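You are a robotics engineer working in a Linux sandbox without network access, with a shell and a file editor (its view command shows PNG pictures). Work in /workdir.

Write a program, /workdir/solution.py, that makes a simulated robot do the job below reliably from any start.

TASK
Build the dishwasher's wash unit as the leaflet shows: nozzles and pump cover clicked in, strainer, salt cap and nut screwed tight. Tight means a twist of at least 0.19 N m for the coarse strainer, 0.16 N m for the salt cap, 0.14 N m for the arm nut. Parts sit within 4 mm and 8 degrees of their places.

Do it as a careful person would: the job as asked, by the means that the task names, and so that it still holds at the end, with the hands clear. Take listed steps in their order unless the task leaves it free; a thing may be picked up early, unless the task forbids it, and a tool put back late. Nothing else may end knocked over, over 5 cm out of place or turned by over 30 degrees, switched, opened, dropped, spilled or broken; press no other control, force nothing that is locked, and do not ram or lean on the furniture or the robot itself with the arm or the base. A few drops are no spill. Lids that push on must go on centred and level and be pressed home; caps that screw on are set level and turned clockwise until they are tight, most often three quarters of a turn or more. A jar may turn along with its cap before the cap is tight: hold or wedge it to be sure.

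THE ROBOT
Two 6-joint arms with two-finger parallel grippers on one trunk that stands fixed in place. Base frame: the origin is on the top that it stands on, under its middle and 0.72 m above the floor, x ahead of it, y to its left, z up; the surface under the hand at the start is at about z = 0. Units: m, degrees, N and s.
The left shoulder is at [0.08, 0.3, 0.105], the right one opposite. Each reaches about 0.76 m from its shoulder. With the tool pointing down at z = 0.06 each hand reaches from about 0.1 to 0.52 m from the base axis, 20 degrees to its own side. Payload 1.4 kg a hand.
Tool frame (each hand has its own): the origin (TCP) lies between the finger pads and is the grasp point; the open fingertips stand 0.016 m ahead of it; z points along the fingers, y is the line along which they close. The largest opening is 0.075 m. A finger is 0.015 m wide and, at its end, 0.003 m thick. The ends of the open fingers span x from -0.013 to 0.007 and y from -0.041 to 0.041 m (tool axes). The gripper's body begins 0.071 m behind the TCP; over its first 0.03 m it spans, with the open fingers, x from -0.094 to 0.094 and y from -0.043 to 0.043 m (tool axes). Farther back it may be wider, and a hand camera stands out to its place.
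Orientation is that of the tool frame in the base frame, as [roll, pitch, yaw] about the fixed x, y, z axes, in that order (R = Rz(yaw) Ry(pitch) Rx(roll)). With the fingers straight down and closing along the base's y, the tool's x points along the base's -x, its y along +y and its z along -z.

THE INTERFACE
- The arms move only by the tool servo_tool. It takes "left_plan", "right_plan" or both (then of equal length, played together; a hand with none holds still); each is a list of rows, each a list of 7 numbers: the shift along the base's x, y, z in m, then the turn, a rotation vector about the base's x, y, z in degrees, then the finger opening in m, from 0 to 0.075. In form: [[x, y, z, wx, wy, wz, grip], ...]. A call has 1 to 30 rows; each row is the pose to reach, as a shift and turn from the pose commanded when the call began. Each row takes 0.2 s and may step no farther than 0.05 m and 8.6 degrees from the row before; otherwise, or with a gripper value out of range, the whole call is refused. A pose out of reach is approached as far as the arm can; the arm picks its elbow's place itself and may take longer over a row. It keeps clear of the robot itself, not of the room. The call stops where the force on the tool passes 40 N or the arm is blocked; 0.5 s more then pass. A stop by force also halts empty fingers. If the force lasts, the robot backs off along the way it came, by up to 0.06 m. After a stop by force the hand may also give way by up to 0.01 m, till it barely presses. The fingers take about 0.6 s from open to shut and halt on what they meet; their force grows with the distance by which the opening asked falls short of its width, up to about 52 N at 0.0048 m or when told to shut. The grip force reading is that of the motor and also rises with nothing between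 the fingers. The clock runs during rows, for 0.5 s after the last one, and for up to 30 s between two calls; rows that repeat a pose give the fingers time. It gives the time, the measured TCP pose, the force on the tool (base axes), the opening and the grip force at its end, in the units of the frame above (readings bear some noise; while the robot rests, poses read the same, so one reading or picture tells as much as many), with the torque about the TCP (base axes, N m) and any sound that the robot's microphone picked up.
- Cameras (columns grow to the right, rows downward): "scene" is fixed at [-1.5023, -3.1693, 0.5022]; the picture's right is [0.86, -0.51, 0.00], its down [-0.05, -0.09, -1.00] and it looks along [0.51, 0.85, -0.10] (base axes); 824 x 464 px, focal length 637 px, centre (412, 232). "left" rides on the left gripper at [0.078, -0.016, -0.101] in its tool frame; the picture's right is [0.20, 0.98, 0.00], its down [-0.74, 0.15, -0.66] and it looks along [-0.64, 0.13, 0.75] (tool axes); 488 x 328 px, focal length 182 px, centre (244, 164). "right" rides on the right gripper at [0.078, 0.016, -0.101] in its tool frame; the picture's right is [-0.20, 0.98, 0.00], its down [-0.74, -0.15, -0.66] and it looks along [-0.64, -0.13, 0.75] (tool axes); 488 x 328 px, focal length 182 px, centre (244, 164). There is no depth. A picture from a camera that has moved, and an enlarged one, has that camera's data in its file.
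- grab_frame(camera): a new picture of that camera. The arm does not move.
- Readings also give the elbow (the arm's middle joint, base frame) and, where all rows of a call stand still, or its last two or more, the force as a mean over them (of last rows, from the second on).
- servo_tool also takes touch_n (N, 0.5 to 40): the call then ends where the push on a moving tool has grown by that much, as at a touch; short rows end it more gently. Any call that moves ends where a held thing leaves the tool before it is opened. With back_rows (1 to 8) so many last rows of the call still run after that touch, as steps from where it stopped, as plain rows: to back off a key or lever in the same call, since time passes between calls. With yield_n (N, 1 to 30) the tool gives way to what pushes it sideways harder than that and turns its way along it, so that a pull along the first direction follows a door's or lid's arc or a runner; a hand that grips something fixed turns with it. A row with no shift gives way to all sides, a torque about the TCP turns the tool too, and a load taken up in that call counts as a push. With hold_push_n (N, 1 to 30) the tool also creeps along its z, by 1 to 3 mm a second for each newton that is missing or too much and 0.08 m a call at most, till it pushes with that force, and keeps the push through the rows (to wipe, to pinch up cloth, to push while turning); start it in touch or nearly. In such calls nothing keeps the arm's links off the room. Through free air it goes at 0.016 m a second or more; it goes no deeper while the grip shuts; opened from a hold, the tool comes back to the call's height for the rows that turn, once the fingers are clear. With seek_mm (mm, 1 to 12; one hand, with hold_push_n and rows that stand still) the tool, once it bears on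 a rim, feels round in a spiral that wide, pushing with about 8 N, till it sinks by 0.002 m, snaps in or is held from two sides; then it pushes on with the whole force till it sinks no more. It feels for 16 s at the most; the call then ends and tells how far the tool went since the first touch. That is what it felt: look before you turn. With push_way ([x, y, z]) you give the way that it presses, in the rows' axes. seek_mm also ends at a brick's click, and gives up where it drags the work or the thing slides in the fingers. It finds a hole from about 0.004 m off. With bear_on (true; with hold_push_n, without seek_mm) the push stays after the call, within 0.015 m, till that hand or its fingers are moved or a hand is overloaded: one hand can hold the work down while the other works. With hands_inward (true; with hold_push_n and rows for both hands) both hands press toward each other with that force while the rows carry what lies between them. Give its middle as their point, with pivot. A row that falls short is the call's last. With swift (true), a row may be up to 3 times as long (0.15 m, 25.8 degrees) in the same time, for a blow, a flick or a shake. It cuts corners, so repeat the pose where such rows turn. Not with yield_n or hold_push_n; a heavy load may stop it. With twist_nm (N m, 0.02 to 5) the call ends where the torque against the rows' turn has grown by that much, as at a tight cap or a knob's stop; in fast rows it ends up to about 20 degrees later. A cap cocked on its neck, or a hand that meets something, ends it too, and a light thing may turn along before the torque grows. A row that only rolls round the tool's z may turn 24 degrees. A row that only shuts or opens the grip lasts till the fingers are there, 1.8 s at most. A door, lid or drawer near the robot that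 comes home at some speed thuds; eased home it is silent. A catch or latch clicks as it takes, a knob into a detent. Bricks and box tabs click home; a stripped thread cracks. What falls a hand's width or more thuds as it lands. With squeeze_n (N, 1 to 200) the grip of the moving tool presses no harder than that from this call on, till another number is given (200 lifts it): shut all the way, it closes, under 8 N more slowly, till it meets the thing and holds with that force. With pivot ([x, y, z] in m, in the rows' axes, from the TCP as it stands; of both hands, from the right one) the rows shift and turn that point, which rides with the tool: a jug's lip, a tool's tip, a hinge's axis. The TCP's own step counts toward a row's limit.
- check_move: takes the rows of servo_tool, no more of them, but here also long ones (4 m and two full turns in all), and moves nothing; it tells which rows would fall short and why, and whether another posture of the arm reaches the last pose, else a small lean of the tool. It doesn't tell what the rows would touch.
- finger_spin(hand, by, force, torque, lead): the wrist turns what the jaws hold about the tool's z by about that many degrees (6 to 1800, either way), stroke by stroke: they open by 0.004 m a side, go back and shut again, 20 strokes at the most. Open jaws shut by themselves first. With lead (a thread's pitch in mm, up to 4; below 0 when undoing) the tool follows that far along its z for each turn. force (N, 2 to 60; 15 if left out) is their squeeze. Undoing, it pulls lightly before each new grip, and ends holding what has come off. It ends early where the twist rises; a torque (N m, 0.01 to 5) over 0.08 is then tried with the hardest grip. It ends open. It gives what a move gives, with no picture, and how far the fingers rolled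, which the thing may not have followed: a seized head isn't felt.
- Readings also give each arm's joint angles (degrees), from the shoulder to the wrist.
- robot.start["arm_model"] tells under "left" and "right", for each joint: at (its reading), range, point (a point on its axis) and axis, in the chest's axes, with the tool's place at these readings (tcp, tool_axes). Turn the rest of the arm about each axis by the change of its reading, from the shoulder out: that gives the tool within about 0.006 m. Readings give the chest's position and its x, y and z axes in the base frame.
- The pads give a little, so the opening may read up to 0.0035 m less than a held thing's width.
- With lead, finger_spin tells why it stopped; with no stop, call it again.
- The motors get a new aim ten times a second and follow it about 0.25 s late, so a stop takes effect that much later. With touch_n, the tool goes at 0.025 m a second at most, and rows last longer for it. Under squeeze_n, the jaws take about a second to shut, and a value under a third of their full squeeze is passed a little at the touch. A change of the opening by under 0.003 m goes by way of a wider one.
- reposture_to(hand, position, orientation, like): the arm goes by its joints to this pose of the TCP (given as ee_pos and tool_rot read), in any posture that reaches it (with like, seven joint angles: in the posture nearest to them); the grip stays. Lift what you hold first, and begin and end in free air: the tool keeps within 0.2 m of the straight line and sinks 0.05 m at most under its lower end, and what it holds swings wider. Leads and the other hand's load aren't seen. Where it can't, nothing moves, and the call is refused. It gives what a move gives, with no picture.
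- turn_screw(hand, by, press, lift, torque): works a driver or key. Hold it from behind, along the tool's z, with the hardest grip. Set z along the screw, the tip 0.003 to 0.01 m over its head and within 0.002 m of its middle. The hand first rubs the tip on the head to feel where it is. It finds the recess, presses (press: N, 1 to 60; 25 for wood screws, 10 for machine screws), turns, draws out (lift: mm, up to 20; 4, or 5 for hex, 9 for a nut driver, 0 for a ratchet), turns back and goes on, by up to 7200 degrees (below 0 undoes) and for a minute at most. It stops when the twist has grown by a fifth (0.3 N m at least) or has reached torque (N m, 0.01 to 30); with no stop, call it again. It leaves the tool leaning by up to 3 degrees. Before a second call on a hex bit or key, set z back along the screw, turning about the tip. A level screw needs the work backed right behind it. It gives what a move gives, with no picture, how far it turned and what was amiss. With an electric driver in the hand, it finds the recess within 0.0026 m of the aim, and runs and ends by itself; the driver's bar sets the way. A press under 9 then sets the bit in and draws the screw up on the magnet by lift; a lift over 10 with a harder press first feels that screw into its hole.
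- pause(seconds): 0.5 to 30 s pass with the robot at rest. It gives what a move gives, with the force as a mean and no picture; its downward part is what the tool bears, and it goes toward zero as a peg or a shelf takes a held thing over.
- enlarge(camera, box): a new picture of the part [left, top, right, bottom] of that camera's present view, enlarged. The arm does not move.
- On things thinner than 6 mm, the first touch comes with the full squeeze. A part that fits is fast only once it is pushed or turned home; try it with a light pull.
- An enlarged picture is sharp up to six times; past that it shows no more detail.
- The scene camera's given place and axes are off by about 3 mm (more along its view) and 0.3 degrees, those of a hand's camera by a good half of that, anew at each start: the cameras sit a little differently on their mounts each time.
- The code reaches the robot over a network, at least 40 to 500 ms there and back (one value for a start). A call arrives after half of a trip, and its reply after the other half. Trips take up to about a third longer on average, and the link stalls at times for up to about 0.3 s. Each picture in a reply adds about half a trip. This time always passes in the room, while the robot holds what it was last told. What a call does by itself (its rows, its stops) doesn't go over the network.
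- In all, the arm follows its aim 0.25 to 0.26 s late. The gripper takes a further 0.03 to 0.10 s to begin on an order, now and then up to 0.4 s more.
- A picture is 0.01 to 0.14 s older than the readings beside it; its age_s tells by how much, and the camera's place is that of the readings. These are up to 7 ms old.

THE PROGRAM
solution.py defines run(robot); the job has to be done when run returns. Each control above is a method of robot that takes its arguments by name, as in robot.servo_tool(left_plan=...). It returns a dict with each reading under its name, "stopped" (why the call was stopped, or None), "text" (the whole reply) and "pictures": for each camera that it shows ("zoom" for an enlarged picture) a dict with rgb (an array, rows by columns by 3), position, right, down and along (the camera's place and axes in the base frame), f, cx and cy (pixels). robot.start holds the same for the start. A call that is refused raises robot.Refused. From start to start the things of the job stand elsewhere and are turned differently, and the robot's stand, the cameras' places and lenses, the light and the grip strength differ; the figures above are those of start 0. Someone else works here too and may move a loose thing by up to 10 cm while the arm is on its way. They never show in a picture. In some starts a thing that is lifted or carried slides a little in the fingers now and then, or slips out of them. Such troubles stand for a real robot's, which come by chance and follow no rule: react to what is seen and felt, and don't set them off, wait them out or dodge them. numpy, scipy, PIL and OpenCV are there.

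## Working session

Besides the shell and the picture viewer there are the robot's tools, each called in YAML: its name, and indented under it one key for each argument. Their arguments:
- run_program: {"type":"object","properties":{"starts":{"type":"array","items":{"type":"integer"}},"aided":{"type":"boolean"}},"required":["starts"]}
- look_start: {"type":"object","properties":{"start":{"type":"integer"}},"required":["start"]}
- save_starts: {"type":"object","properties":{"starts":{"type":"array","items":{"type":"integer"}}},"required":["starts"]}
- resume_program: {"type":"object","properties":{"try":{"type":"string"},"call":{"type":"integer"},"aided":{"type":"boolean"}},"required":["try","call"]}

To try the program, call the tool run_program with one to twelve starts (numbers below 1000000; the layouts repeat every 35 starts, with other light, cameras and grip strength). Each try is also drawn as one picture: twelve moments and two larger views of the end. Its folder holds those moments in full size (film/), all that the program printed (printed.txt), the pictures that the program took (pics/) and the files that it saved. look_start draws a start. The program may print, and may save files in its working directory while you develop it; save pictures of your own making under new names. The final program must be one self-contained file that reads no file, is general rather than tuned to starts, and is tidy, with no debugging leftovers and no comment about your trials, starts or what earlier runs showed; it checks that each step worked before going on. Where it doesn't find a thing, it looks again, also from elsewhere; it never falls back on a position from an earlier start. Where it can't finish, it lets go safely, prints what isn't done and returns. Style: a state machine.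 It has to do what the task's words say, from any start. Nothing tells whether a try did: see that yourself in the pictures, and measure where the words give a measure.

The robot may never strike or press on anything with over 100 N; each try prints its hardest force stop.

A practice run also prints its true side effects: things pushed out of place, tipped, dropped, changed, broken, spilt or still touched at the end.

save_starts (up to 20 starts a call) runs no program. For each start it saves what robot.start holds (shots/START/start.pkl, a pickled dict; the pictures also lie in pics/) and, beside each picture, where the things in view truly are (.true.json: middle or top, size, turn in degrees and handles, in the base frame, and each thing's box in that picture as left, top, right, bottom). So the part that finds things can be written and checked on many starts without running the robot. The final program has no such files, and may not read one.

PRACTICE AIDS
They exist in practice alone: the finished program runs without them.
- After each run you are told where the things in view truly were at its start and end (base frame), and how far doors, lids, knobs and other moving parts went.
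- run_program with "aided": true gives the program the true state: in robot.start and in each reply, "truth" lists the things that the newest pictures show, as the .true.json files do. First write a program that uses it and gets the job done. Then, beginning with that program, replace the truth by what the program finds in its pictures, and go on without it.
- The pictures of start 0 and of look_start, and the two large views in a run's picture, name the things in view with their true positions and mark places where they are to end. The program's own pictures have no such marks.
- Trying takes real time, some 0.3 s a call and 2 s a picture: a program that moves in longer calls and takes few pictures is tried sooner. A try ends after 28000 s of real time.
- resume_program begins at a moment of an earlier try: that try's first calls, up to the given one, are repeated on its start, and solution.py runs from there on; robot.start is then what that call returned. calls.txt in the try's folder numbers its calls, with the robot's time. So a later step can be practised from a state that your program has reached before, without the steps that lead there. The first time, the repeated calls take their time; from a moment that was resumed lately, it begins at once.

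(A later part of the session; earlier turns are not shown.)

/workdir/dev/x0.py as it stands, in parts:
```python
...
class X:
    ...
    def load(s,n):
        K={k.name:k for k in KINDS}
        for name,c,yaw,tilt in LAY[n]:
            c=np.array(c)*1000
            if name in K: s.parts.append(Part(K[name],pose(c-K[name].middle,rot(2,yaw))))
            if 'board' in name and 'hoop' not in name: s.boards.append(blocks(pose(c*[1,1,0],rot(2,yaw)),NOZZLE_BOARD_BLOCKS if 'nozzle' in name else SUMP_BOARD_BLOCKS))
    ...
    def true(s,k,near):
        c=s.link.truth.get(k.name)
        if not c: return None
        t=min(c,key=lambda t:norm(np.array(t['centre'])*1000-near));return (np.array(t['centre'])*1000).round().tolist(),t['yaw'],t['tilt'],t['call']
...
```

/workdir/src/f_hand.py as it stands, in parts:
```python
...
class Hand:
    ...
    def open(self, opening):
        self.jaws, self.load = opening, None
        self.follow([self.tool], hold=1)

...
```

```bash
cd /workdir; for r in 035_start5 035_start11 035_start13; do awk '/plan (spray|drive)/{f=1} f' runs/$r/log.txt | grep -E " seat | near | lower | press |eased|heard|plan " | python -c "
import sys,re
out='';n=0
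for l in sys.stdin:
    w=l.replace('[',' ').replace(']',' ').split()
    if w[1]=='plan': hole=w[w.index('hole')+1]
    if w[1]=='seat': yaw=w[-1]
    if w[1]=='near': out='%s h%s yaw%s near(%s,%s)'%(w[0].split('|')[0],hole,yaw,w[2],w[3]);n=0
    if w[1]=='lower': out+=' low(%s,%s) %s/%s'%(w[3],w[4],w[5][:5],w[7][:3])
    if w[1]=='press':
        n+=1
        if n in(2,4): out+=' p(%s,%s) %s/%s'%(w[2],w[3],w[4][:4],w[6][:3])
    if 'snap' in l: out+=' SNAP'
    if w[1]=='eased': print(out,'e',w[4][:5])
"; done | awk 'NR>9 && NR<20 || NR>35'
```

```text
833 h-124 yaw-0.2 near(-0.5,0.) low(0.7,0.2) 101.3/0.0 p(0.9,-0.) 99.2/4.7 p(1.6,0.5) 97.8/9.8 e 100.2
853 h-124 yaw-2.5 near(0.1,0.1) low(-0.3,1.4) 102.7/0.0 p(2.2,0.9) 97.8/3.4 p(2.5,0.5) 94.6/8.2 SNAP e 99.32
884 h48 yaw-3.4 near(0.2,-0.2) low(0.1,0.2) 102.8/1.8 p(-0.,-0.2) 101./5.3 p(-0.3,0.4) 99.4/7.3 SNAP e 98.11
920 h124 yaw-1.6 near(-0.7,-0.) low(0.6,0.3) 105.0/0.9 low(-0.8,0.2) 101.4/0.8 p(-0.8,0.7) 99.8/3.4 p(-0.8,0.5) 97.5/6.7 e 100.3
945 h124 yaw-2.2 near(0.3,-0.5) low(0.3,-0.1) 99.82/-0. p(0.1,0.9) 93.3/1.3 p(-0.1,0.8) 90.9/2.6 SNAP e 97.24
983 h-48 yaw-1.7 near(0.1,-0.2) low(0.8,0.7) 102.7/2.0 p(0.8,0.9) 100./6.3 p(0.8,1.) 98.1/9.0 e 98.46
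1017 h-162 yaw-2.4 near(-0.3,-0.1) low(0.1,0.2) 100.5/-0. p(-0.3,-0.6) 92.1/0.0 p(0.1,0.2) 84.9/-0. e 96.62
1039 h-162 yaw-12.9 near(0.2,-0.4) low(1.8,0.1) 100.5/0.2 p(1.5,-0.) 95.6/4.5 p(1.4,0.4) 92.3/8.4 SNAP e 96.24
1071 h162 yaw-14.0 near(0.3,0.) low(0.5,1.2) 102.4/0.6 p(1.7,1.6) 99.8/1.7 p(2.,2.4) 98.3/3.8 e 102.0
1104 h162 yaw-16.5 near(0.8,-0.6) low(0.2,0.8) 103.8/0.8 low(-1.1,2.1) 101.0/0.9 p(1.4,0.8) 98.7/2.5 p(1.6,0.3) 96.4/4.8 SNAP e 100.8
1043 h-86 yaw6.5 near(-0.3,0.2) low(0.,0.3) 102.4/1.2 p(1.4,0.4) 99.0/4.2 p(0.4,-0.4) 97.6/6.1 e 98.03
1088 h-86 yaw6.4 near(0.6,-0.5) low(0.4,-1.1) 102.5/0.4 p(0.8,-0.9) 100./4.4 p(0.4,-1.1) 99.9/7.3 e 102.3
1109 h-86 yaw10.8 near(-0.3,0.1) low(-0.,0.1) 101.7/1.6 p(-0.,-0.4) 100./3.7 p(2.,-2.2) 97.3/6.3 SNAP e 99.63
1147 h124 yaw11.2 near(0.3,-0.4) low(0.7,-0.4) 102.3/0.7 p(0.9,-0.1) 99.7/3.8 p(2.,0.2) 96.9/6.6 e 98.92
1169 h124 yaw9.3 near(0.1,0.2) low(0.6,-0.3) 101.3/0.4 p(1.1,1.9) 99.9/4.0 p(1.7,2.2) 98.6/6.7 e 102.3
1192 h124 yaw10.5 near(0.3,-0.1) low(0.3,0.5) 102.3/1.9 p(1.4,1.2) 101./4.3 p(2.3,2.4) 99.3/7.2 e 102.5
1217 h124 yaw7.8 near(0.6,0.) low(0.3,0.) 101.5/0.5 p(1.2,0.3) 98.7/3.3 p(1.8,0.5) 95.9/6.2 e 99.59
1240 h124 yaw7.6 near(0.7,0.) low(0.6,0.6) 102.8/0.6 p(1.2,1.6) 100./4.1 p(1.9,2.2) 98.6/6.9 e 102.6
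1268 h124 yaw13.6 near(0.5,0.1) low(0.1,0.2) 102.1/1.8 p(1.2,1.5) 100./4.2 p(2.2,2.2) 99.6/6.4 e 103.1
1294 h124 yaw13.9 near(-0.7,-0.3) low(1.7,0.6) 103.2/0.2 p(0.8,1.8) 99.8/2.7 p(1.4,1.7) 97.7/4.7 e 101.7
1344 h124 yaw11.4 near(0.1,0.5) low(0.5,0.8) 101.5/1.0 p(0.9,1.6) 99.3/4.8 p(1.5,1.9) 98.4/6.4 e 101.4
1365 h124 yaw9.9 near(-0.2,-0.4) low(0.3,1.2) 101.4/1.9 p(1.,1.9) 99.7/3.5 p(1.4,2.1) 98.3/6.9 e 102.3
1389 h124 yaw9.6 near(0.4,0.) low(1.1,1.5) 103.8/0.2 low(0.7,1.) 100.5/0.9 p(1.2,0.9) 97.9/5.0 p(1.1,1.4) 95.2/7.2 SNAP e 99.73
1427 h-48 yaw9.9 near(-0.4,-0.5) low(1.,-0.1) 102.7/1.8 p(1.3,-0.) 101./4.2 p(1.6,-0.3) 99.2/6.4 e 99.19
1476 h48 yaw10.4 near(-0.4,-0.4) low(-0.,-1.1) 103.1/1.8 p(-0.2,-0.4) 100./5.4 p(-0.3,0.1) 99.2/8.5 SNAP e 97.69
1506 h162 yaw9.8 near(0.2,-0.) low(0.4,0.5) 100.9/2.2 p(1.4,0.5) 98.4/4.6 p(2.9,1.2) 96.6/8.8 e 100.7
1527 h162 yaw11.2 near(-0.4,0.3) low(1.3,-0.2) 102.7/0.3 p(1.4,0.5) 98.6/3.3 p(1.8,0.6) 95.3/6.3 e 99.69
1551 h162 yaw11.7 near(0.1,-0.6) low(0.1,-0.4) 99.72/-0. p(-0.8,-1.1) 91.2/1.0 p(1.2,-0.9) 86.6/3.9 e 96.41
690 h124 yaw3.5 near(-0.1,-0.4) low(1.1,-0.7) 101.5/0.6 p(1.9,-0.) 98.5/2.7 p(2.1,0.4) 97.0/3.9 SNAP e 98.28
723 h86 yaw2.3 near(0.4,0.1) low(0.5,0.4) 102.6/1.1 p(1.,0.2) 100./5.6 p(0.3,-0.5) 98.4/5.2 SNAP e 97.65
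753 h-86 yaw1.1 near(-0.5,-0.3) low(0.3,1.) 102.9/-0. p(0.5,1.) 101./3.2 p(1.,0.8) 100./8.2 e 102.4
776 h-86 yaw-3.4 near(-0.4,-0.4) low(0.5,0.7) 103.3/0.5 p(0.9,0.9) 102./3.3 p(1.2,0.7) 101./7.1 e 103.4
797 h-86 yaw-3.3 near(-0.7,-0.) low(0.1,0.3) 101.3/1.5 p(0.6,0.3) 99.4/4.5 p(0.6,0.4) 97.6/5.3 SNAP e 99.63
831 h48 yaw-3.5 near(0.3,0.2) low(0.6,-0.) 103.2/0.9 p(0.8,0.) 100./5.5 p(0.9,0.1) 98.9/7.3 SNAP e 99.15
864 h-124 yaw-4.8 near(-0.4,0.5) low(1.,-0.3) 102.4/2.5 p(1.1,0.4) 100./2.3 p(2.4,0.5) 99.2/5.0 SNAP e 99.56
904 h-48 yaw-5.2 near(-0.1,-0.2) low(0.4,1.1) 104.3/2.9 low(2.4,0.8) 102.9/0.7 p(1.9,0.8) 101./5.1 p(2.,1.) 100./6.5 SNAP e 99.70
937 h162 yaw-7.7 near(0.3,-0.2) low(1.,-0.7) 101.6/1.9 p(1.1,0.2) 97.8/3.6 p(1.1,-0.2) 95.8/5.9 SNAP e 97.30
982 h-162 yaw-7.5 near(0.1,0.1) low(0.5,1.2) 102.2/0.3 p(0.9,0.2) 100./2.2 p(1.5,-0.2) 99.3/3.1 e 102.7
```

```bash
cd /workdir; cat dev/laytxt.py | head -30; cat dev/s1.py | head -30; grep -n "== NEXT" runs/035_start11/log.txt | sed -n 10,16p; python - <<'E'
import json,glob
f=glob.glob('/workdir/shots/11/**/*right*.true.json',recursive=True)+glob.glob('/workdir/shots/11/**/*scene*.true.json',recursive=True)
for g in f[:1]:
    d=json.load(open(g)); 
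    for t in (d if isinstance(d,list) else d.get('things',d))[:40]:
        if 'nozzle' in t['name'] or 'arm' in t['name']: print(t)
E
```

```text
LAY={0: [('sump plate', [0.338, 0.007, 0.062], -87.0, 0), ('pump impeller', [0.402, 0.412, 0.019], -127.0, 25), ('mesh sleeve', [0.572, 0.288, 0.02], 169.0, 0), ('arm pillar', [0.369, 0.237, 0.039], 144.0, 0), ('bearing ring', [0.383, -0.307, 0.02], -91.0, 0), ('wash arm', [0.501, -0.012, 0.019], -85.0, 0), ('thrust washer', [0.382, -0.397, 0.018], -91.0, 0), ('pump cover', [0.343, 0.328, 0.025], 146.0, 0), ('salt cap', [0.476, 0.361, 0.019], 24.0, 0), ('arm nut', [0.524, -0.405, 0.011], 95.0, 0), ('spray nozzle', [0.362, -0.25, 0.011], 36.0, 0), ('spray nozzle', [0.356, -0.197, 0.011], 151.0, 0), ('drive nozzle', [0.42, -0.27, 0.019], -5.0, 0), ('drive nozzle', [0.57, -0.325, 0.011], 67.0, 0), ('sump board', [0.391, 0.3, 0.012], -90.0, 0), ('nozzle board', [0.362, -0.352, 0.01], -91.0, 0), ('tall hoop', [0.3, -0.59, 0.064], -90.0, 0), ('low hoop', [0.3, -0.624, 0.048], -90.0, 0), ('coarse strainer', [0.162, 0.306, 0.03], -2.0, 0), ('spray nozzle', [0.205, -0.44, 0.011], -6.0, 0), ('low hoop', [0.3, -0.658, 0.048], -90.0, 0), ('check valve', [0.208, -0.093, 0.015], -51.0, 0), ('spray nozzle', [0.232, -0.228, 0.011], 104.0, 0), ('spray nozzle', [0.201, -0.241, 0.011], -85.0, 0), ('spray nozzle', [0.232, -0.188, 0.011], 123.0, 0)], 1: [('sump plate', [0.248, -0.18, 0.062], 92.0, 0), ('check valve', [0.361, 0.254, 0.023], 83.0, 0), ('pump impeller', [0.326, 0.197, 0.022], 45.0, 0), ('mesh sleeve', [0.471, 0.263, 0.028], 95.0, 0), ('arm pillar', [0.209, 0.099, 0.024], -84.0, 69), ('bearing ring', [0.4, -0.39, 0.02], -90.0, 0), ('wash arm', [0.455, -0.12, 0.019], -85.0, 0), ('thrust washer', [0.4, -0.48, 0.018], -90.0, 0), ('pump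 cover', [0.419, 0.363, 0.017], 97.0, 0), ('salt cap', [0.157, 0.109, 0.011], 68.0, 0), ('arm nut', [0.315, -0.589, 0.011], -147.0, 0), ('spray nozzle', [0.371, -0.44, 0.015], 89.0, 90), ('drive nozzle', [0.483, -0.468, 0.019], -148.0, 0), ('spray nozzle', [0.382, -0.26, 0.011], 88.0, 0), ('spray nozzle', [0.451, -0.458, 0.019], -175.0, 0), ('spray nozzle', [0.492, -0.365, 0.019], 144.0, 0), ('coarse strainer', [0.582, 0.2, 0.03], 74.0, 0), ('spray nozzle', [0.541, -0.466, 0.011], 133.0, 0), ('spray nozzle', [0.202, -0.406, 0.011], -169.0, 0), ('sump board', [0.38, 0.185, 0.012], -90.0, 0), ('arm rest', [0.455, -0.12, 0.006], -85.0, 0), ('nozzle board', [0.38, -0.435, 0.01], -90.0, 0), ('wash unit leaflet', [0.655, -0.17, 0.133], -91.0, 0)], 2: [('sump plate', [0.235, 0.007, 0.062], -156.0, 0), ('mesh sleeve', [0.461, 0.459, 0.02], -70.0, 0), ('arm pillar', [0.333, 0.333, 0.039], 95.0, 0), ('bearing ring', [0.467, -0.317, 0.02], -88.0, 0), ('wash arm', [0.495, -0.02, 0.019], -87.0, 0), ('thrust washer', [0.47, -0.407, 0.018], -88.0, 0), ('pump cover', [0.497, 0.271, 0.025], 76.0, 0), ('coarse strainer', [0.426, 0.37, 0.038], -13.0, 0), ('salt cap', [0.312, 0.494, 0.011], -32.0, 0), ('arm nut', [0.584, -0.372, 0.016], -180.0, 19), ('spray nozzle', [0.409, -0.466, 0.011], 63.0, 0), ('drive nozzle', [0.309, -0.278, 0.011], -68.0, 0), ('spray nozzle', [0.292, -0.468, 0.011], -91.0, 0), ('drive nozzle', [0.484, -0.259, 0.011], -131.0, 0), ('sump board', [0.38, 0.285, 0.012], -90.0, 0), ('nozzle board', [0.448, -0.363, 0.01], -88.0, 0), ('tall hoop', [0.3, -0.59, 0.064], -90.0, 0), ('spray nozzle', [0.541, -0.435, 0.019], -41.0, 0), ('spray nozzle', [0.23, -0.46, 0.011], -78.0, 0), ('check valve', [0.226, 0.408, 0.015], -175.0, 0), ('pump impeller', [0.275, 0.267, 0.022], -68.0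, 0), ('low hoop', [0.3, -0.624, 0.048], -90.0, 0), ('spray nozzle', [0.199, -0.305, 0.011], -27.0, 0), ('spray nozzle', [0.289, -0.204, 0.011], 156.0, 0), ('arm rest', [0.495, -0.02, 0.006], -87.0, 0)], 3: [('sump plate', [0.34, 0.17, 0.062], -90.0, 0), ('arm pillar', [0.198, 0.604, 0.031], 160.0, 0), ('bearing ring', [0.4, -0.09, 0.02], -90.0, 0), ('wash arm', [0.482, 0.164, 0.019], -94.0, 0), ('thrust washer', [0.4, -0.18, 0.018], -90.0, 0), ('coarse strainer', [0.338, 0.585, 0.038], -73.0, 0), ('salt cap', [0.321, 0.372, 0.017], -107.0, 15), ('spray nozzle', [0.31, -0.286, 0.008], 19.0, 90), ('spray nozzle', [0.36, -0.254, 0.007], -85.0, 90), ('spray nozzle', [0.452, -0.067, 0.019], 76.0, 0), ('drive nozzle', [0.497, -0.087, 0.019], -34.0, 0), ('tall hoop', [0.3, -0.39, 0.064], -90.0, 0), ('cutlery holder', [0.43, -0.435, 0.051], 0.0, 0), ('low hoop', [0.3, -0.424, 0.048], -90.0, 0), ('arm rest', [0.482, 0.164, 0.006], -94.0, 0), ('low hoop', [0.3, -0.458, 0.048], -90.0, 0), ('tall hoop', [0.3, -0.492, 0.064], -90.0, 0), ('tall hoop', [0.3, -0.526, 0.064], -90.0, 0), ('pump impeller', [0.247, 0.447, 0.019], 97.0, 25), ('pump cover', [0.574, 0.484, 0.017], -44.0, 0), ('drive nozzle', [0.493, -0.206, 0.019], -5.0, 0), ('low hoop', [0.3, -0.56, 0.048], -90.0, 0), ('hoop board', [0.355, -0.475, 0.016], -90.0, 0), ('sump board', [0.38, 0.485, 0.012], -90.0, 0), ('check valve', [0.212, 0.234, 0.015], 45.0, 0), ('mesh sleeve', [0.142, 0.442, 0.02], -69.0, 0), ('spray nozzle', [0.247, -0.051, 0.011], -15.0, 0), ('spray nozzle', [0.225, 0.117, 0.011], -16.0, 0), ('arm nut', [0.381, -0.008, 0.011], 39.0, 0), ('spray nozzle', [0.359, -0.027, 0.007], 141.0, 90)], 4: [('sump plate', [0.339, 0.062, 0.062], -90.0, 0), ('mesh sleeve', [0.413, 0.402, 0.028], -2.0, 0), ('arm pillar',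 [0.389, 0.235, 0.031], -104.0, 0), ('bearing ring', [0.4, -0.19, 0.02], -90.0, 0), ('wash arm', [0.495, 0.07, 0.019], -90.0, 0), ('thrust washer', [0.4, -0.28, 0.018], -90.0, 0), ('pump cover', [0.357, 0.554, 0.017], 155.0, 0), ('coarse strainer', [0.479, 0.506, 0.034], -73.0, 16), ('salt cap', [0.463, 0.326, 0.019], 8.0, 0), ('spray nozzle', [0.446, -0.116, 0.011], -16.0, 0), ('spray nozzle', [0.545, -0.061, 0.011], -101.0, 0), ('spray nozzle', [0.517, -0.254, 0.011], 129.0, 0), ('spray nozzle', [0.565, -0.247, 0.011], -40.0, 0), ('nozzle board', [0.38, -0.235, 0.01], -90.0, 0), ('sump board', [0.38, 0.385, 0.012], -90.0, 0), ('tall hoop', [0.3, -0.49, 0.064], -90.0, 0), ('low hoop', [0.3, -0.524, 0.048], -90.0, 0), ('low hoop', [0.3, -0.558, 0.048], -90.0, 0), ('check valve', [0.552, 0.458, 0.015], -126.0, 0), ('tall hoop', [0.3, -0.592, 0.064], -90.0, 0), ('pump impeller', [0.18, 0.435, 0.014], 92.0, 0), ('tall hoop', [0.3, -0.626, 0.064], -90.0, 0), ('low hoop', [0.3, -0.66, 0.048], -90.0, 0), ('arm nut', [0.193, 0.102, 0.011], -135.0, 0), ('spray nozzle', [0.266, -0.32, 0.019], -153.0, 0), ('drive nozzle', [0.226, -0.129, 0.007], 49.0, 90), ('spray nozzle', [0.238, -0.207, 0.011], -54.0, 0), ('drive nozzle', [0.302, -0.1, 0.011], -53.0, 0)], 5: [('sump plate', [0.292, -0.129, 0.062], 89.0, 0), ('pump impeller', [0.385, 0.258, 0.022], -98.0, 0), ('mesh sleeve', [0.492, 0.331, 0.02], -111.0, 0), ('arm pillar', [0.083, 0.083, 0.031], 91.0, 0), ('bearing ring', [0.4, -0.39, 0.02], -90.0, 0), ('wash arm', [0.504, -0.123, 0.019], -88.0, 0), ('thrust washer', [0.4, -0.48, 0.018], -90.0, 0), ('pump cover', [0.324, 0.391, 0.017], 65.0, 0), ('coarse strainer', [0.272, 0.208, 0.038], 37.0, 0), ('salt cap', [0.553, 0.16, 0.011], -115.0, 0), ('arm nut', [0.198, -0.609, 0.011],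 19.0, 0), ('spray nozzle', [0.514, -0.458, 0.011], 51.0, 0), ('spray nozzle', [0.457, -0.367, 0.019], 175.0, 0), ('spray nozzle', [0.365, -0.297, 0.011], 137.0, 0), ('spray nozzle', [0.387, -0.567, 0.011], -66.0, 0), ('drive nozzle', [0.531, -0.506, 0.011], -40.0, 0), ('spray nozzle', [0.537, -0.42, 0.011], 134.0, 0), ('check valve', [0.252, 0.311, 0.015], 26.0, 0), ('drive nozzle', [0.192, -0.498, 0.011], -106.0, 0), ('spray nozzle', [0.216, -0.314, 0.011], -19.0, 0), ('sump board', [0.38, 0.185, 0.012], -90.0, 0), ('nozzle board', [0.38, -0.435, 0.01], -90.0, 0), ('arm rest', [0.504, -0.123, 0.006], -88.0, 0), ('wash unit leaflet', [0.661, -0.14, 0.133], -94.0, 0)], 6: [('sump plate', [0.243, 0.108, 0.062], 19.0, 0), ('mesh sleeve', [0.544, 0.559, 0.02], 124.0, 0), ('arm pillar', [0.552, 0.282, 0.014], 84.0, 90), ('bearing ring', [0.41, -0.179, 0.02], -87.0, 0), ('wash arm', [0.498, 0.084, 0.019], 86.0, 0), ('thrust washer', [0.414, -0.268, 0.018], -87.0, 0), ('coarse strainer', [0.351, 0.512, 0.033], 63.0, 12), ('salt cap', [0.444, 0.434, 0.019], 119.0, 0), ('spray nozzle', [0.394, -0.133, 0.019], 80.0, 0), ('spray nozzle', [0.421, -0.308, 0.019], 124.0, 0), ('drive nozzle', [0.495, -0.255, 0.019], 34.0, 0), ('spray nozzle', [0.465, -0.354, 0.011], 136.0, 0), ('spray nozzle', [0.5, -0.168, 0.019], 133.0, 0), ('drive nozzle', [0.341, -0.374, 0.011], -50.0, 0), ('nozzle board', [0.392, -0.224, 0.01], -87.0, 0), ('sump board', [0.38, 0.385, 0.012], -90.0, 0), ('tall hoop', [0.3, -0.49, 0.064], -90.0, 0), ('low hoop', [0.3, -0.524, 0.048], -90.0, 0), ('check valve', [0.533, 0.428, 0.015], 87.0, 0), ('low hoop', [0.3, -0.558, 0.048], -90.0, 0), ('tall hoop', [0.3, -0.592, 0.064], -90.0, 0), ('pump impeller', [0.203, 0.277, 0.014], 17.0, 0), ('pump cover', [0.206, 0.358, 0.017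], -19.0, 0), ('spray nozzle', [0.271, -0.372, 0.011], -17.0, 0), ('tall hoop', [0.3, -0.626, 0.064], -90.0, 0), ('arm nut', [0.186, -0.092, 0.011], 36.0, 0), ('spray nozzle', [0.169, -0.273, 0.007], 91.0, 90), ('arm rest', [0.505, 0.068, 0.006], -87.0, 0)], 7: [('sump plate', [0.268, 0.069, 0.062], -25.0, 0), ('check valve', [0.443, 0.283, 0.023], -16.0, 0), ('pump impeller', [0.525, 0.276, 0.014], 166.0, 0), ('mesh sleeve', [0.373, 0.383, 0.028], 12.0, 0), ('arm pillar', [0.564, 0.412, 0.031], 92.0, 0), ('bearing ring', [0.43, -0.253, 0.02], -89.0, 0), ('wash arm', [0.499, -0.004, 0.019], -90.0, 0), ('thrust washer', [0.432, -0.343, 0.018], -89.0, 0), ('pump cover', [0.293, 0.372, 0.025], -81.0, 0), ('coarse strainer', [0.387, 0.522, 0.03], -111.0, 0), ('salt cap', [0.514, 0.349, 0.017], 174.0, 14), ('arm nut', [0.263, -0.458, 0.011], -50.0, 0), ('spray nozzle', [0.462, -0.302, 0.019], -93.0, 0), ('spray nozzle', [0.54, -0.314, 0.011], 123.0, 0), ('spray nozzle', [0.516, -0.354, 0.019], -52.0, 0), ('drive nozzle', [0.427, -0.383, 0.019], 97.0, 0), ('drive nozzle', [0.543, -0.231, 0.011], -146.0, 0), ('tall hoop', [0.3, -0.54, 0.064], -90.0, 0), ('sump board', [0.38, 0.335, 0.012], -90.0, 0), ('low hoop', [0.3, -0.574, 0.048], -90.0, 0), ('low hoop', [0.3, -0.608, 0.048], -90.0, 0), ('tall hoop', [0.3, -0.642, 0.064], -90.0, 0), ('tall hoop', [0.3, -0.676, 0.064], -90.0, 0), ('hoop board', [0.355, -0.625, 0.016], -90.0, 0), ('nozzle board', [0.411, -0.299, 0.01], -89.0, 0), ('cutlery holder', [0.43, -0.585, 0.051], 0.0, 0), ('spray nozzle', [0.272, -0.253, 0.011], 138.0, 0), ('spray nozzle', [0.332, -0.164, 0.011], 55.0, 0), ('spray nozzle', [0.242, -0.346, 0.011], 4.0, 0), ('arm rest', [0.499, -0.004, 0.006], -90.0, 0)], 8: [('sump plate', [0.215, -0.044, 0.062], -169.0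, 0), ('pump impeller', [0.43, 0.065, 0.014], 21.0, 0), ('mesh sleeve', [0.578, 0.348, 0.02], -16.0, 0), ('arm pillar', [0.316, 0.12, 0.031], -140.0, 0), ('bearing ring', [0.405, -0.285, 0.02], -88.0, 0), ('wash arm', [0.51, -0.017, 0.019], -88.0, 0), ('thrust washer', [0.408, -0.375, 0.018], -88.0, 0), ('pump cover', [0.375, 0.207, 0.025], -43.0, 0), ('coarse strainer', [0.191, 0.338, 0.03], 6.0, 0), ('salt cap', [0.374, 0.413, 0.015], -130.0, 10), ('arm nut', [0.148, -0.484, 0.011], 71.0, 0), ('spray nozzle', [0.554, -0.27, 0.011], 33.0, 0), ('spray nozzle', [0.43, -0.443, 0.011], 96.0, 0), ('drive nozzle', [0.441, -0.242, 0.019], -38.0, 0), ('drive nozzle', [0.429, -0.034, 0.011], -76.0, 0), ('sump board', [0.38, 0.285, 0.012], -90.0, 0), ('tall hoop', [0.3, -0.59, 0.064], -90.0, 0), ('low hoop', [0.3, -0.624, 0.048], -90.0, 0), ('nozzle board', [0.387, -0.331, 0.01], -88.0, 0), ('low hoop', [0.3, -0.658, 0.048], -90.0, 0), ('check valve', [0.224, 0.147, 0.015], -81.0, 0), ('spray nozzle', [0.214, -0.439, 0.011], -157.0, 0), ('spray nozzle', [0.206, -0.221, 0.011], -76.0, 0), ('spray nozzle', [0.246, -0.193, 0.011], -26.0, 0), ('spray nozzle', [0.197, -0.299, 0.011], 78.0, 0), ('arm rest', [0.51, -0.017, 0.006], -88.0, 0)], 9: [('sump plate', [0.299, 0.052, 0.062], -4.0, 0), ('pump impeller', [0.448, 0.338, 0.022], -122.0, 0), ('mesh sleeve', [0.525, 0.19, 0.024], -88.0, 10), ('arm pillar', [0.218, 0.338, 0.014], -89.0, 90), ('bearing ring', [0.4, -0.29, 0.02], -90.0, 0), ('wash arm', [0.495, -0.03, 0.019], -90.0, 0), ('thrust washer', [0.4, -0.38, 0.018], -90.0, 0), ('pump cover', [0.354, 0.493, 0.017], 170.0, 0), ('coarse strainer', [0.57, 0.431, 0.03], -118.0, 0), ('arm nut', [0.431, -0.514, 0.011], 126.0, 0), ('spray nozzle', [0.459, -0.443, 0.011], -58.0, 0), ('drive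 nozzle', [0.439, -0.248, 0.019], 142.0, 0), ('spray nozzle', [0.428, -0.34, 0.019], -49.0, 0), ('drive nozzle', [0.295, -0.492, 0.011], -108.0, 0), ('sump board', [0.38, 0.285, 0.012], -90.0, 0), ('nozzle board', [0.38, -0.334, 0.01], -90.0, 0), ('tall hoop', [0.3, -0.59, 0.064], -90.0, 0), ('spray nozzle', [0.25, -0.484, 0.011], 119.0, 0), ('check valve', [0.226, 0.276, 0.015], -26.0, 0), ('salt cap', [0.239, 0.215, 0.015], -98.0, 11), ('spray nozzle', [0.264, -0.378, 0.019], -116.0, 0), ('spray nozzle', [0.245, -0.45, 0.011], 16.0, 0), ('spray nozzle', [0.312, -0.2, 0.011], 0.0, 0), ('arm rest', [0.495, -0.03, 0.006], -90.0, 0), ('low hoop', [0.3, -0.624, 0.048], -90.0, 0), ('wash unit leaflet', [0.666, -0.03, 0.133], -90.0, 0)], 10: [('sump plate', [0.307, 0.181, 0.062], 175.0, 0), ('pump impeller', [0.43, 0.382, 0.022], 28.0, 0), ('mesh sleeve', [0.55, 0.623, 0.02], -155.0, 0), ('bearing ring', [0.4, -0.09, 0.02], -90.0, 0), ('wash arm', [0.495, 0.17, 0.019], -90.0, 0), ('thrust washer', [0.4, -0.18, 0.018], -90.0, 0), ('coarse strainer', [0.402, 0.661, 0.03], -171.0, 0), ('arm nut', [0.496, -0.188, 0.019], -146.0, 0), ('spray nozzle', [0.398, -0.265, 0.011], 173.0, 0), ('drive nozzle', [0.473, -0.25, 0.011], 113.0, 0), ('spray nozzle', [0.439, -0.119, 0.019], -28.0, 0), ('tall hoop', [0.3, -0.39, 0.064], -90.0, 0), ('cutlery holder', [0.43, -0.435, 0.051], 0.0, 0), ('low hoop', [0.3, -0.424, 0.048], -90.0, 0), ('arm rest', [0.495, 0.17, 0.006], -90.0, 0), ('low hoop', [0.3, -0.458, 0.048], -90.0, 0), ('tall hoop', [0.3, -0.492, 0.064], -90.0, 0), ('tall hoop', [0.3, -0.526, 0.064], -90.0, 0), ('arm pillar', [0.504, 0.419, 0.039], 91.0, 0), ('pump cover', [0.235, 0.583, 0.021], -34.0, 9), ('low hoop', [0.3, -0.56, 0.048], -90.0, 0), ('check valve', [0.236, 0.398, 0.015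], 129.0, 0), ('salt cap', [0.162, 0.392, 0.011], -180.0, 0), ('spray nozzle', [0.308, 0.048, 0.011], -32.0, 0), ('hoop board', [0.355, -0.475, 0.016], -90.0, 0), ('spray nozzle', [0.205, -0.065, 0.011], -2.0, 0), ('spray nozzle', [0.235, -0.182, 0.011], 72.0, 0), ('drive nozzle', [0.29, -0.283, 0.011], 80.0, 0), ('spray nozzle', [0.331, -0.033, 0.011], 33.0, 0), ('nozzle board', [0.38, -0.135, 0.01], -90.0, 0)], 11: [('sump plate', [0.28, -0.041, 0.062], -91.0, 0), ('check valve', [0.311, 0.364, 0.023], 161.0, 0), ('mesh sleeve', [0.242, 0.323, 0.028], 152.0, 0), ('arm pillar', [0.532, 0.266, 0.031], 56.0, 0), ('bearing ring', [0.35, -0.29, 0.02], -90.0, 0), ('wash arm', [0.445, -0.03, 0.019], -90.0, 0), ('thrust washer< truncated 17887 characters >p', [0.49, 0.361, 0.019], 83.0, 0), ('arm nut', [0.443, -0.339, 0.016], -97.0, 21), ('spray nozzle', [0.382, -0.122, 0.007], 7.0, 90), ('drive nozzle', [0.303, -0.349, 0.011], -137.0, 0), ('spray nozzle', [0.47, -0.187, 0.019], -108.0, 0), ('nozzle board', [0.38, -0.235, 0.01], -90.0, 0), ('sump board', [0.38, 0.385, 0.012], -90.0, 0), ('tall hoop', [0.3, -0.49, 0.064], -90.0, 0), ('low hoop', [0.3, -0.524, 0.048], -90.0, 0), ('low hoop', [0.3, -0.558, 0.048], -90.0, 0), ('tall hoop', [0.3, -0.592, 0.064], -90.0, 0), ('tall hoop', [0.3, -0.626, 0.064], -90.0, 0), ('cutlery holder', [0.43, -0.535, 0.051], 0.0, 0), ('low hoop', [0.3, -0.66, 0.048], -90.0, 0), ('pump impeller', [0.248, 0.242, 0.014], -103.0, 0), ('spray nozzle', [0.262, -0.377, 0.011], 14.0, 0), ('spray nozzle', [0.343, -0.133, 0.011], 133.0, 0), ('spray nozzle', [0.246, -0.346, 0.011], -103.0, 0), ('drive nozzle', [0.226, -0.205, 0.011], 176.0, 0), ('spray nozzle', [0.197, -0.279, 0.011], 47.0, 0)], 26: [('sump plate', [0.343, 0.065, 0.062], -87.0, 0), ('check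 valve', [0.569, 0.362, 0.015], -177.0, 0), ('mesh sleeve', [0.472, 0.468, 0.028], 129.0, 0), ('arm pillar', [0.308, 0.241, 0.031], -125.0, 0), ('bearing ring', [0.4, -0.19, 0.02], -90.0, 0), ('wash arm', [0.497, 0.058, 0.019], -88.0, 0), ('thrust washer', [0.4, -0.28, 0.018], -90.0, 0), ('pump cover', [0.42, 0.265, 0.022], -10.0, 12), ('coarse strainer', [0.168, 0.268, 0.03], 84.0, 0), ('salt cap', [0.499, 0.378, 0.019], -170.0, 0), ('arm nut', [0.303, -0.387, 0.011], -28.0, 0), ('spray nozzle', [0.524, -0.168, 0.011], -28.0, 0), ('drive nozzle', [0.454, -0.298, 0.019], 169.0, 0), ('drive nozzle', [0.477, -0.148, 0.019], 57.0, 0), ('nozzle board', [0.38, -0.235, 0.01], -90.0, 0), ('sump board', [0.38, 0.385, 0.012], -90.0, 0), ('tall hoop', [0.3, -0.49, 0.064], -90.0, 0), ('low hoop', [0.3, -0.524, 0.048], -90.0, 0), ('pump impeller', [0.57, 0.456, 0.014], 72.0, 0), ('spray nozzle', [0.548, -0.229, 0.011], 63.0, 0), ('low hoop', [0.3, -0.558, 0.048], -90.0, 0), ('tall hoop', [0.3, -0.592, 0.064], -90.0, 0), ('tall hoop', [0.3, -0.626, 0.064], -90.0, 0), ('spray nozzle', [0.19, -0.087, 0.011], -100.0, 0), ('spray nozzle', [0.2, -0.158, 0.011], 43.0, 0), ('spray nozzle', [0.222, 0.054, 0.011], -174.0, 0), ('spray nozzle', [0.244, -0.238, 0.011], -24.0, 0)], 27: [('sump plate', [0.271, 0.007, 0.062], -56.0, 0), ('check valve', [0.431, 0.28, 0.023], 24.0, 0), ('pump impeller', [0.363, 0.466, 0.022], -83.0, 0), ('mesh sleeve', [0.274, 0.492, 0.025], 11.0, 11), ('arm pillar', [0.248, 0.205, 0.031], 96.0, 0), ('bearing ring', [0.4, -0.24, 0.02], -90.0, 0), ('wash arm', [0.469, 0.031, 0.019], -88.0, 0), ('thrust washer', [0.4, -0.33, 0.018], -90.0, 0), ('pump cover', [0.466, 0.365, 0.025], 173.0, 0), ('coarse strainer', [0.432, 0.47, 0.038], -64.0, 0), ('salt cap', [0.334, 0.257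, 0.017], -126.0, 16), ('arm nut', [0.457, -0.341, 0.019], -15.0, 0), ('spray nozzle', [0.416, -0.423, 0.011], 16.0, 0), ('spray nozzle', [0.448, -0.256, 0.019], -128.0, 0), ('spray nozzle', [0.522, -0.336, 0.011], 162.0, 0), ('nozzle board', [0.38, -0.285, 0.01], -90.0, 0), ('tall hoop', [0.3, -0.54, 0.064], -90.0, 0), ('spray nozzle', [0.534, -0.191, 0.011], -148.0, 0), ('spray nozzle', [0.544, -0.225, 0.011], 72.0, 0), ('sump board', [0.375, 0.37, 0.012], -89.0, 0), ('drive nozzle', [0.269, -0.422, 0.011], 45.0, 0), ('low hoop', [0.3, -0.574, 0.048], -90.0, 0), ('low hoop', [0.3, -0.608, 0.048], -90.0, 0), ('tall hoop', [0.3, -0.642, 0.064], -90.0, 0), ('tall hoop', [0.3, -0.676, 0.064], -90.0, 0), ('spray nozzle', [0.217, -0.21, 0.011], -121.0, 0), ('drive nozzle', [0.242, -0.276, 0.011], -36.0, 0), ('arm rest', [0.469, 0.031, 0.006], -88.0, 0)], 28: [('sump plate', [0.328, -0.014, 0.062], -93.0, 0), ('check valve', [0.383, 0.36, 0.023], -26.0, 0), ('pump impeller', [0.551, 0.339, 0.014], 165.0, 0), ('mesh sleeve', [0.284, 0.48, 0.02], -164.0, 0), ('arm pillar', [0.395, 0.261, 0.039], -37.0, 0), ('bearing ring', [0.4, -0.29, 0.02], -90.0, 0), ('wash arm', [0.508, -0.018, 0.019], -87.0, 0), ('thrust washer', [0.4, -0.38, 0.018], -90.0, 0), ('pump cover', [0.163, 0.12, 0.017], -105.0, 0), ('salt cap', [0.481, 0.266, 0.019], -118.0, 0), ('arm nut', [0.356, -0.23, 0.016], 13.0, 20), ('spray nozzle', [0.472, -0.268, 0.019], 129.0, 0), ('spray nozzle', [0.513, -0.364, 0.011], 12.0, 0), ('spray nozzle', [0.321, -0.491, 0.011], -37.0, 0), ('spray nozzle', [0.533, -0.233, 0.011], 166.0, 0), ('spray nozzle', [0.421, -0.225, 0.011], 54.0, 0), ('coarse strainer', [0.52, 0.435, 0.03], 90.0, 0), ('drive nozzle', [0.262, -0.466, 0.011], -106.0, 0), ('spray nozzle', [0.322, -0.426,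 0.019], -152.0, 0), ('drive nozzle', [0.418, -0.463, 0.011], -1.0, 0), ('sump board', [0.38, 0.285, 0.012], -90.0, 0), ('tall hoop', [0.3, -0.59, 0.064], -90.0, 0), ('low hoop', [0.3, -0.624, 0.048], -90.0, 0), ('nozzle board', [0.38, -0.335, 0.01], -90.0, 0), ('arm rest', [0.508, -0.018, 0.006], -87.0, 0)], 29: [('sump plate', [0.34, -0.13, 0.062], -90.0, 0), ('mesh sleeve', [0.158, 0.151, 0.02], 61.0, 0), ('arm pillar', [0.583, 0.114, 0.031], 42.0, 0), ('bearing ring', [0.312, -0.421, 0.02], -95.0, 0), ('wash arm', [0.495, -0.13, 0.019], -90.0, 0), ('thrust washer', [0.305, -0.511, 0.018], -95.0, 0), ('pump cover', [0.481, 0.163, 0.025], 153.0, 0), ('coarse strainer', [0.395, 0.156, 0.038], 80.0, 0), ('salt cap', [0.339, 0.251, 0.019], -70.0, 0), ('arm nut', [0.362, -0.441, 0.019], 155.0, 0), ('spray nozzle', [0.439, -0.308, 0.011], 22.0, 0), ('spray nozzle', [0.369, -0.291, 0.011], -6.0, 0), ('drive nozzle', [0.387, -0.526, 0.019], -83.0, 0), ('spray nozzle', [0.449, -0.186, 0.011], -78.0, 0), ('sump board', [0.39, 0.18, 0.012], -85.0, 0), ('arm rest', [0.495, -0.13, 0.006], -90.0, 0), ('nozzle board', [0.289, -0.464, 0.01], -95.0, 0), ('spray nozzle', [0.247, -0.57, 0.007], 173.0, 90), ('tall hoop', [0.3, -0.69, 0.064], -90.0, 0), ('low hoop', [0.3, -0.724, 0.048], -90.0, 0), ('check valve', [0.21, -0.016, 0.015], 126.0, 0), ('spray nozzle', [0.224, -0.206, 0.011], -106.0, 0), ('spray nozzle', [0.303, -0.303, 0.011], 25.0, 0), ('pump impeller', [0.062, 0.161, 0.014], -162.0, 0)], 30: [('sump plate', [0.293, -0.106, 0.062], 76.0, 0), ('mesh sleeve', [0.545, 0.348, 0.02], 175.0, 0), ('arm pillar', [0.3, 0.083, 0.039], -145.0, 0), ('bearing ring', [0.4, -0.39, 0.02], -90.0, 0), ('wash arm', [0.475, -0.143, 0.019], -92.0, 0), ('thrust washer', [0.4, -0.48, 0.018], -90.0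, 0), ('pump cover', [0.375, 0.106, 0.025], 71.0, 0), ('coarse strainer', [0.122, 0.11, 0.03], 135.0, 0), ('salt cap', [0.353, 0.212, 0.019], 161.0, 0), ('arm nut', [0.415, -0.593, 0.011], 178.0, 0), ('spray nozzle', [0.528, -0.48, 0.011], -137.0, 0), ('drive nozzle', [0.386, -0.289, 0.011], -51.0, 0), ('spray nozzle', [0.445, -0.381, 0.019], -159.0, 0), ('sump board', [0.38, 0.185, 0.012], -90.0, 0), ('nozzle board', [0.38, -0.435, 0.01], -90.0, 0), ('arm rest', [0.475, -0.143, 0.006], -92.0, 0), ('tall hoop', [0.3, -0.69, 0.064], -90.0, 0), ('check valve', [0.527, 0.179, 0.015], -60.0, 0), ('spray nozzle', [0.278, -0.591, 0.011], 116.0, 0), ('spray nozzle', [0.242, -0.573, 0.011], -9.0, 0), ('pump impeller', [0.181, 0.283, 0.014], 112.0, 0), ('spray nozzle', [0.209, -0.39, 0.011], 78.0, 0), ('spray nozzle', [0.218, -0.33, 0.011], 58.0, 0), ('wash unit leaflet', [0.653, -0.109, 0.133], -94.0, 0), ('drive nozzle', [0.272, -0.314, 0.011], -146.0, 0)], 31: [('sump plate', [0.269, -0.114, 0.062], 85.0, 0), ('pump impeller', [0.416, 0.031, 0.014], 175.0, 0), ('mesh sleeve', [0.532, 0.257, 0.028], 85.0, 0), ('arm pillar', [0.377, 0.235, 0.039], -156.0, 0), ('wash arm', [0.482, -0.155, 0.019], -89.0, 0), ('thrust washer', [0.391, -0.511, 0.018], -94.0, 0), ('pump cover', [0.448, 0.325, 0.023], -31.0, 13), ('coarse strainer', [0.124, 0.153, 0.03], -114.0, 0), ('salt cap', [0.509, 0.159, 0.019], 165.0, 0), ('arm nut', [0.614, -0.455, 0.011], -172.0, 0), ('spray nozzle', [0.348, -0.552, 0.019], 110.0, 0), ('spray nozzle', [0.332, -0.482, 0.023], -73.0, 0), ('spray nozzle', [0.217, -0.348, 0.011], 160.0, 0), ('spray nozzle', [0.313, -0.31, 0.007], 3.0, 90), ('spray nozzle', [0.256, -0.301, 0.011], 49.0, 0), ('spray nozzle', [0.241, -0.468, 0.011], -176.0, 0), ('drive nozzle', [0.424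, -0.205, 0.011], -133.0, 0), ('bearing ring', [0.397, -0.421, 0.02], -94.0, 0), ('drive nozzle', [0.555, -0.412, 0.011], -131.0, 0), ('nozzle board', [0.374, -0.464, 0.01], -94.0, 0), ('sump board', [0.417, 0.21, 0.012], -96.0, 0), ('check valve', [0.292, 0.122, 0.023], 130.0, 0), ('arm rest', [0.482, -0.155, 0.006], -89.0, 0)], 32: [('sump plate', [0.34, -0.08, 0.062], -90.0, 0), ('check valve', [0.351, 0.106, 0.015], 138.0, 0), ('mesh sleeve', [0.557, 0.257, 0.02], -96.0, 0), ('arm pillar', [0.522, 0.101, 0.014], 31.0, 90), ('bearing ring', [0.366, -0.341, 0.02], -90.0, 0), ('wash arm', [0.495, -0.08, 0.019], -90.0, 0), ('thrust washer', [0.366, -0.431, 0.018], -90.0, 0), ('pump cover', [0.399, 0.42, 0.017], 151.0, 0), ('coarse strainer', [0.108, 0.134, 0.03], 67.0, 0), ('arm nut', [0.373, -0.276, 0.015], 0.0, 16), ('spray nozzle', [0.431, -0.377, 0.019], -128.0, 0), ('spray nozzle', [0.45, -0.216, 0.011], -6.0, 0), ('spray nozzle', [0.419, -0.335, 0.019], -97.0, 0), ('drive nozzle', [0.403, -0.54, 0.007], -167.0, 90), ('spray nozzle', [0.549, -0.375, 0.011], -158.0, 0), ('sump board', [0.38, 0.235, 0.012], -90.0, 0), ('nozzle board', [0.346, -0.386, 0.01], -90.0, 0), ('tall hoop', [0.3, -0.64, 0.064], -90.0, 0), ('drive nozzle', [0.278, -0.532, 0.011], -135.0, 0), ('salt cap', [0.179, 0.321, 0.011], 88.0, 0), ('pump impeller', [0.188, -0.045, 0.014], -44.0, 0), ('spray nozzle', [0.194, -0.155, 0.011], 41.0, 0), ('spray nozzle', [0.23, -0.228, 0.008], -36.0, 90), ('arm rest', [0.495, -0.08, 0.006], -90.0, 0)], 33: [('sump plate', [0.351, -0.149, 0.062], -91.0, 0), ('mesh sleeve', [0.099, 0.113, 0.02], 27.0, 0), ('arm pillar', [0.097, -0.033, 0.031], -75.0, 0), ('wash arm', [0.512, -0.134, 0.019], -90.0, 0), ('thrust washer', [0.4, -0.48, 0.018], -90.0, 0), ('pump cover',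 [0.464, 0.094, 0.022], 158.0, 12), ('coarse strainer', [0.345, 0.313, 0.035], -104.0, 18), ('salt cap', [0.533, 0.216, 0.017], -82.0, 15), ('spray nozzle', [0.434, -0.543, 0.011], 86.0, 0), ('spray nozzle', [0.401, -0.342, 0.019], 47.0, 0), ('drive nozzle', [0.214, -0.431, 0.011], 131.0, 0), ('spray nozzle', [0.326, -0.569, 0.011], -49.0, 0), ('drive nozzle', [0.289, -0.326, 0.011], -22.0, 0), ('sump board', [0.401, 0.203, 0.012], -79.0, 0), ('tall hoop', [0.3, -0.69, 0.064], -90.0, 0), ('low hoop', [0.3, -0.724, 0.048], -90.0, 0), ('nozzle board', [0.38, -0.435, 0.01], -90.0, 0), ('bearing ring', [0.4, -0.39, 0.02], -90.0, 0), ('arm nut', [0.46, -0.391, 0.019], -91.0, 0), ('spray nozzle', [0.559, -0.442, 0.011], 113.0, 0), ('spray nozzle', [0.564, -0.398, 0.011], -89.0, 0), ('check valve', [0.316, 0.034, 0.015], -55.0, 0), ('pump impeller', [0.168, -0.09, 0.014], -44.0, 0), ('spray nozzle', [0.198, -0.2, 0.011], -74.0, 0), ('arm rest', [0.512, -0.134, 0.006], -90.0, 0), ('wash unit leaflet', [0.677, -0.141, 0.133], -92.0, 0)], 34: [('sump plate', [0.207, -0.087, 0.062], -8.0, 0), ('pump impeller', [0.55, 0.265, 0.02], -161.0, 28), ('mesh sleeve', [0.167, 0.399, 0.02], 79.0, 0), ('arm pillar', [0.291, 0.062, 0.031], -41.0, 0), ('bearing ring', [0.4, -0.29, 0.02], -90.0, 0), ('wash arm', [0.482, -0.035, 0.019], -83.0, 0), ('thrust washer', [0.4, -0.38, 0.018], -90.0, 0), ('pump cover', [0.449, 0.387, 0.025], 12.0, 0), ('coarse strainer', [0.533, 0.372, 0.038], 16.0, 0), ('salt cap', [0.142, 0.121, 0.011], 59.0, 0), ('arm nut', [0.58, -0.315, 0.011], -151.0, 0), ('spray nozzle', [0.561, -0.276, 0.007], 45.0, 90), ('spray nozzle', [0.362, -0.48, 0.011], -90.0, 0), ('spray nozzle', [0.389, -0.208, 0.011], 155.0, 0), ('spray nozzle', [0.438, -0.437, 0.011], -139.0, 0), ('spray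 nozzle', [0.485, -0.337, 0.019], -26.0, 0), ('drive nozzle', [0.462, -0.392, 0.019], -134.0, 0), ('check valve', [0.319, 0.139, 0.015], -75.0, 0), ('spray nozzle', [0.293, -0.493, 0.011], 152.0, 0), ('drive nozzle', [0.291, -0.448, 0.011], -160.0, 0), ('tall hoop', [0.3, -0.59, 0.064], -90.0, 0), ('sump board', [0.425, 0.317, 0.012], -98.0, 0), ('nozzle board', [0.38, -0.335, 0.01], -90.0, 0), ('arm rest', [0.482, -0.035, 0.006], -83.0, 0), ('low hoop', [0.3, -0.624, 0.048], -90.0, 0), ('wash unit leaflet', [0.665, -0.054, 0.133], -92.0, 0)]}
def which(b):
    c=b.calibration.plate()
    return min(LAY,key=lambda n:norm(np.array(LAY[n][0][1][:2])*1e3-c[:2,3])+abs(wrap(LAY[n][0][2]-bearing(c[:,0]))))
def report(b):
    n=which(b);left=list(b.loose);o=[];t=LAY[n][0];M=b.calibration.plate()@inv(pose([t[1][0]*1e3,t[1][1]*1e3,0],rot(2,t[2])));M=pose(b.calibration.plate()[:3,3]-np.array([*t[1][:2],0])*1e3)
    for name,c,yaw,tilt in LAY[n]:
        c=place(M,np.array(c)*1e3);P=[p for p in left if p.kind.name==name]
        if name in [k.name for k in LEAFLET]:
            p=min(P,key=lambda p:norm(p.middle-c)) if P else None
            if p is None or norm(p.middle-c)>25: o.append('MISSED %s %s t%d'%(name,c,tilt));continue
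            left.remove(p);t=angle(p.pose[:3,2],UP)
            if norm(p.middle-c)>7 or abs(t-tilt)>7 or p.trust<.5: o.append('%s %s t%d/%d q%.2f'%(name,(p.middle-c).round(),t,tilt,p.trust))
        elif name in('sump board','nozzle board'):
            B=b.boards[b.boards[:,3]==(105 if 'sump' in name else 95)]
            if not len(B) or norm(B[0,:2]-c[:2])>6 or abs(wrap(B[0,2]-yaw))>2: o.append('%s %s'%(name,(B[0,:3]-[*c[:2],yaw]).round() if len(B) else 'none'))
    for p in left: o.append('extra %s %s q%.2f'%(p.kind.name,p.middle.round(),p.trust))
    log('L%d'%n,'pics',len(b.link.pictures),'cpu %.0f'%_time.process_time(),'; '.join(o))
328:372|642 == NEXT
358:400|682 == NEXT
389:432|725 == NEXT
416:457|762 == NEXT
503:607|1068 == NEXT
534:634|1115 == NEXT
716:814|1372 == NEXT
{'name': 'arm pillar', 'centre': [0.532, 0.266, 0.031], 'size': [0.027, 0.027, 0.062], 'yaw': 56.0, 'tilt': 0, 'foot_top_z': [0.0, 0.062]}
{'name': 'wash arm', 'centre': [0.445, -0.03, 0.019], 'size': [0.36, 0.048, 0.014], 'yaw': -90.0, 'tilt': 0, 'foot_top_z': [0.012, 0.026], 'box': [317, 79, 488, 137]}
{'name': 'arm nut', 'centre': [0.138, -0.386, 0.011], 'size': [0.034, 0.034, 0.021], 'yaw': 88.0, 'tilt': 0, 'foot_top_z': [0.0, 0.021]}
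{'name': 'drive nozzle', 'centre': [0.467, -0.295, 0.011], 'size': [0.015, 0.015, 0.022], 'yaw': 9.0, 'tilt': 0, 'foot_top_z': [0.0, 0.022], 'box': [249, 138, 260, 152]}
{'name': 'spray nozzle', 'centre': [0.321, -0.481, 0.011], 'size': [0.015, 0.015, 0.022], 'yaw': -30.0, 'tilt': 0, 'foot_top_z': [0.0, 0.022], 'box': [40, 45, 67, 64]}
{'name': 'spray nozzle', 'centre': [0.516, -0.341, 0.011], 'size': [0.015, 0.015, 0.022], 'yaw': -54.0, 'tilt': 0, 'foot_top_z': [0.0, 0.022], 'box': [225, 167, 235, 180]}
{'name': 'nozzle board', 'centre': [0.33, -0.335, 0.01], 'size': [0.19, 0.25, 0.02], 'yaw': -90.0, 'tilt': 0, 'foot_top_z': [0.0, 0.02], 'box': [77, 0, 294, 148]}
```

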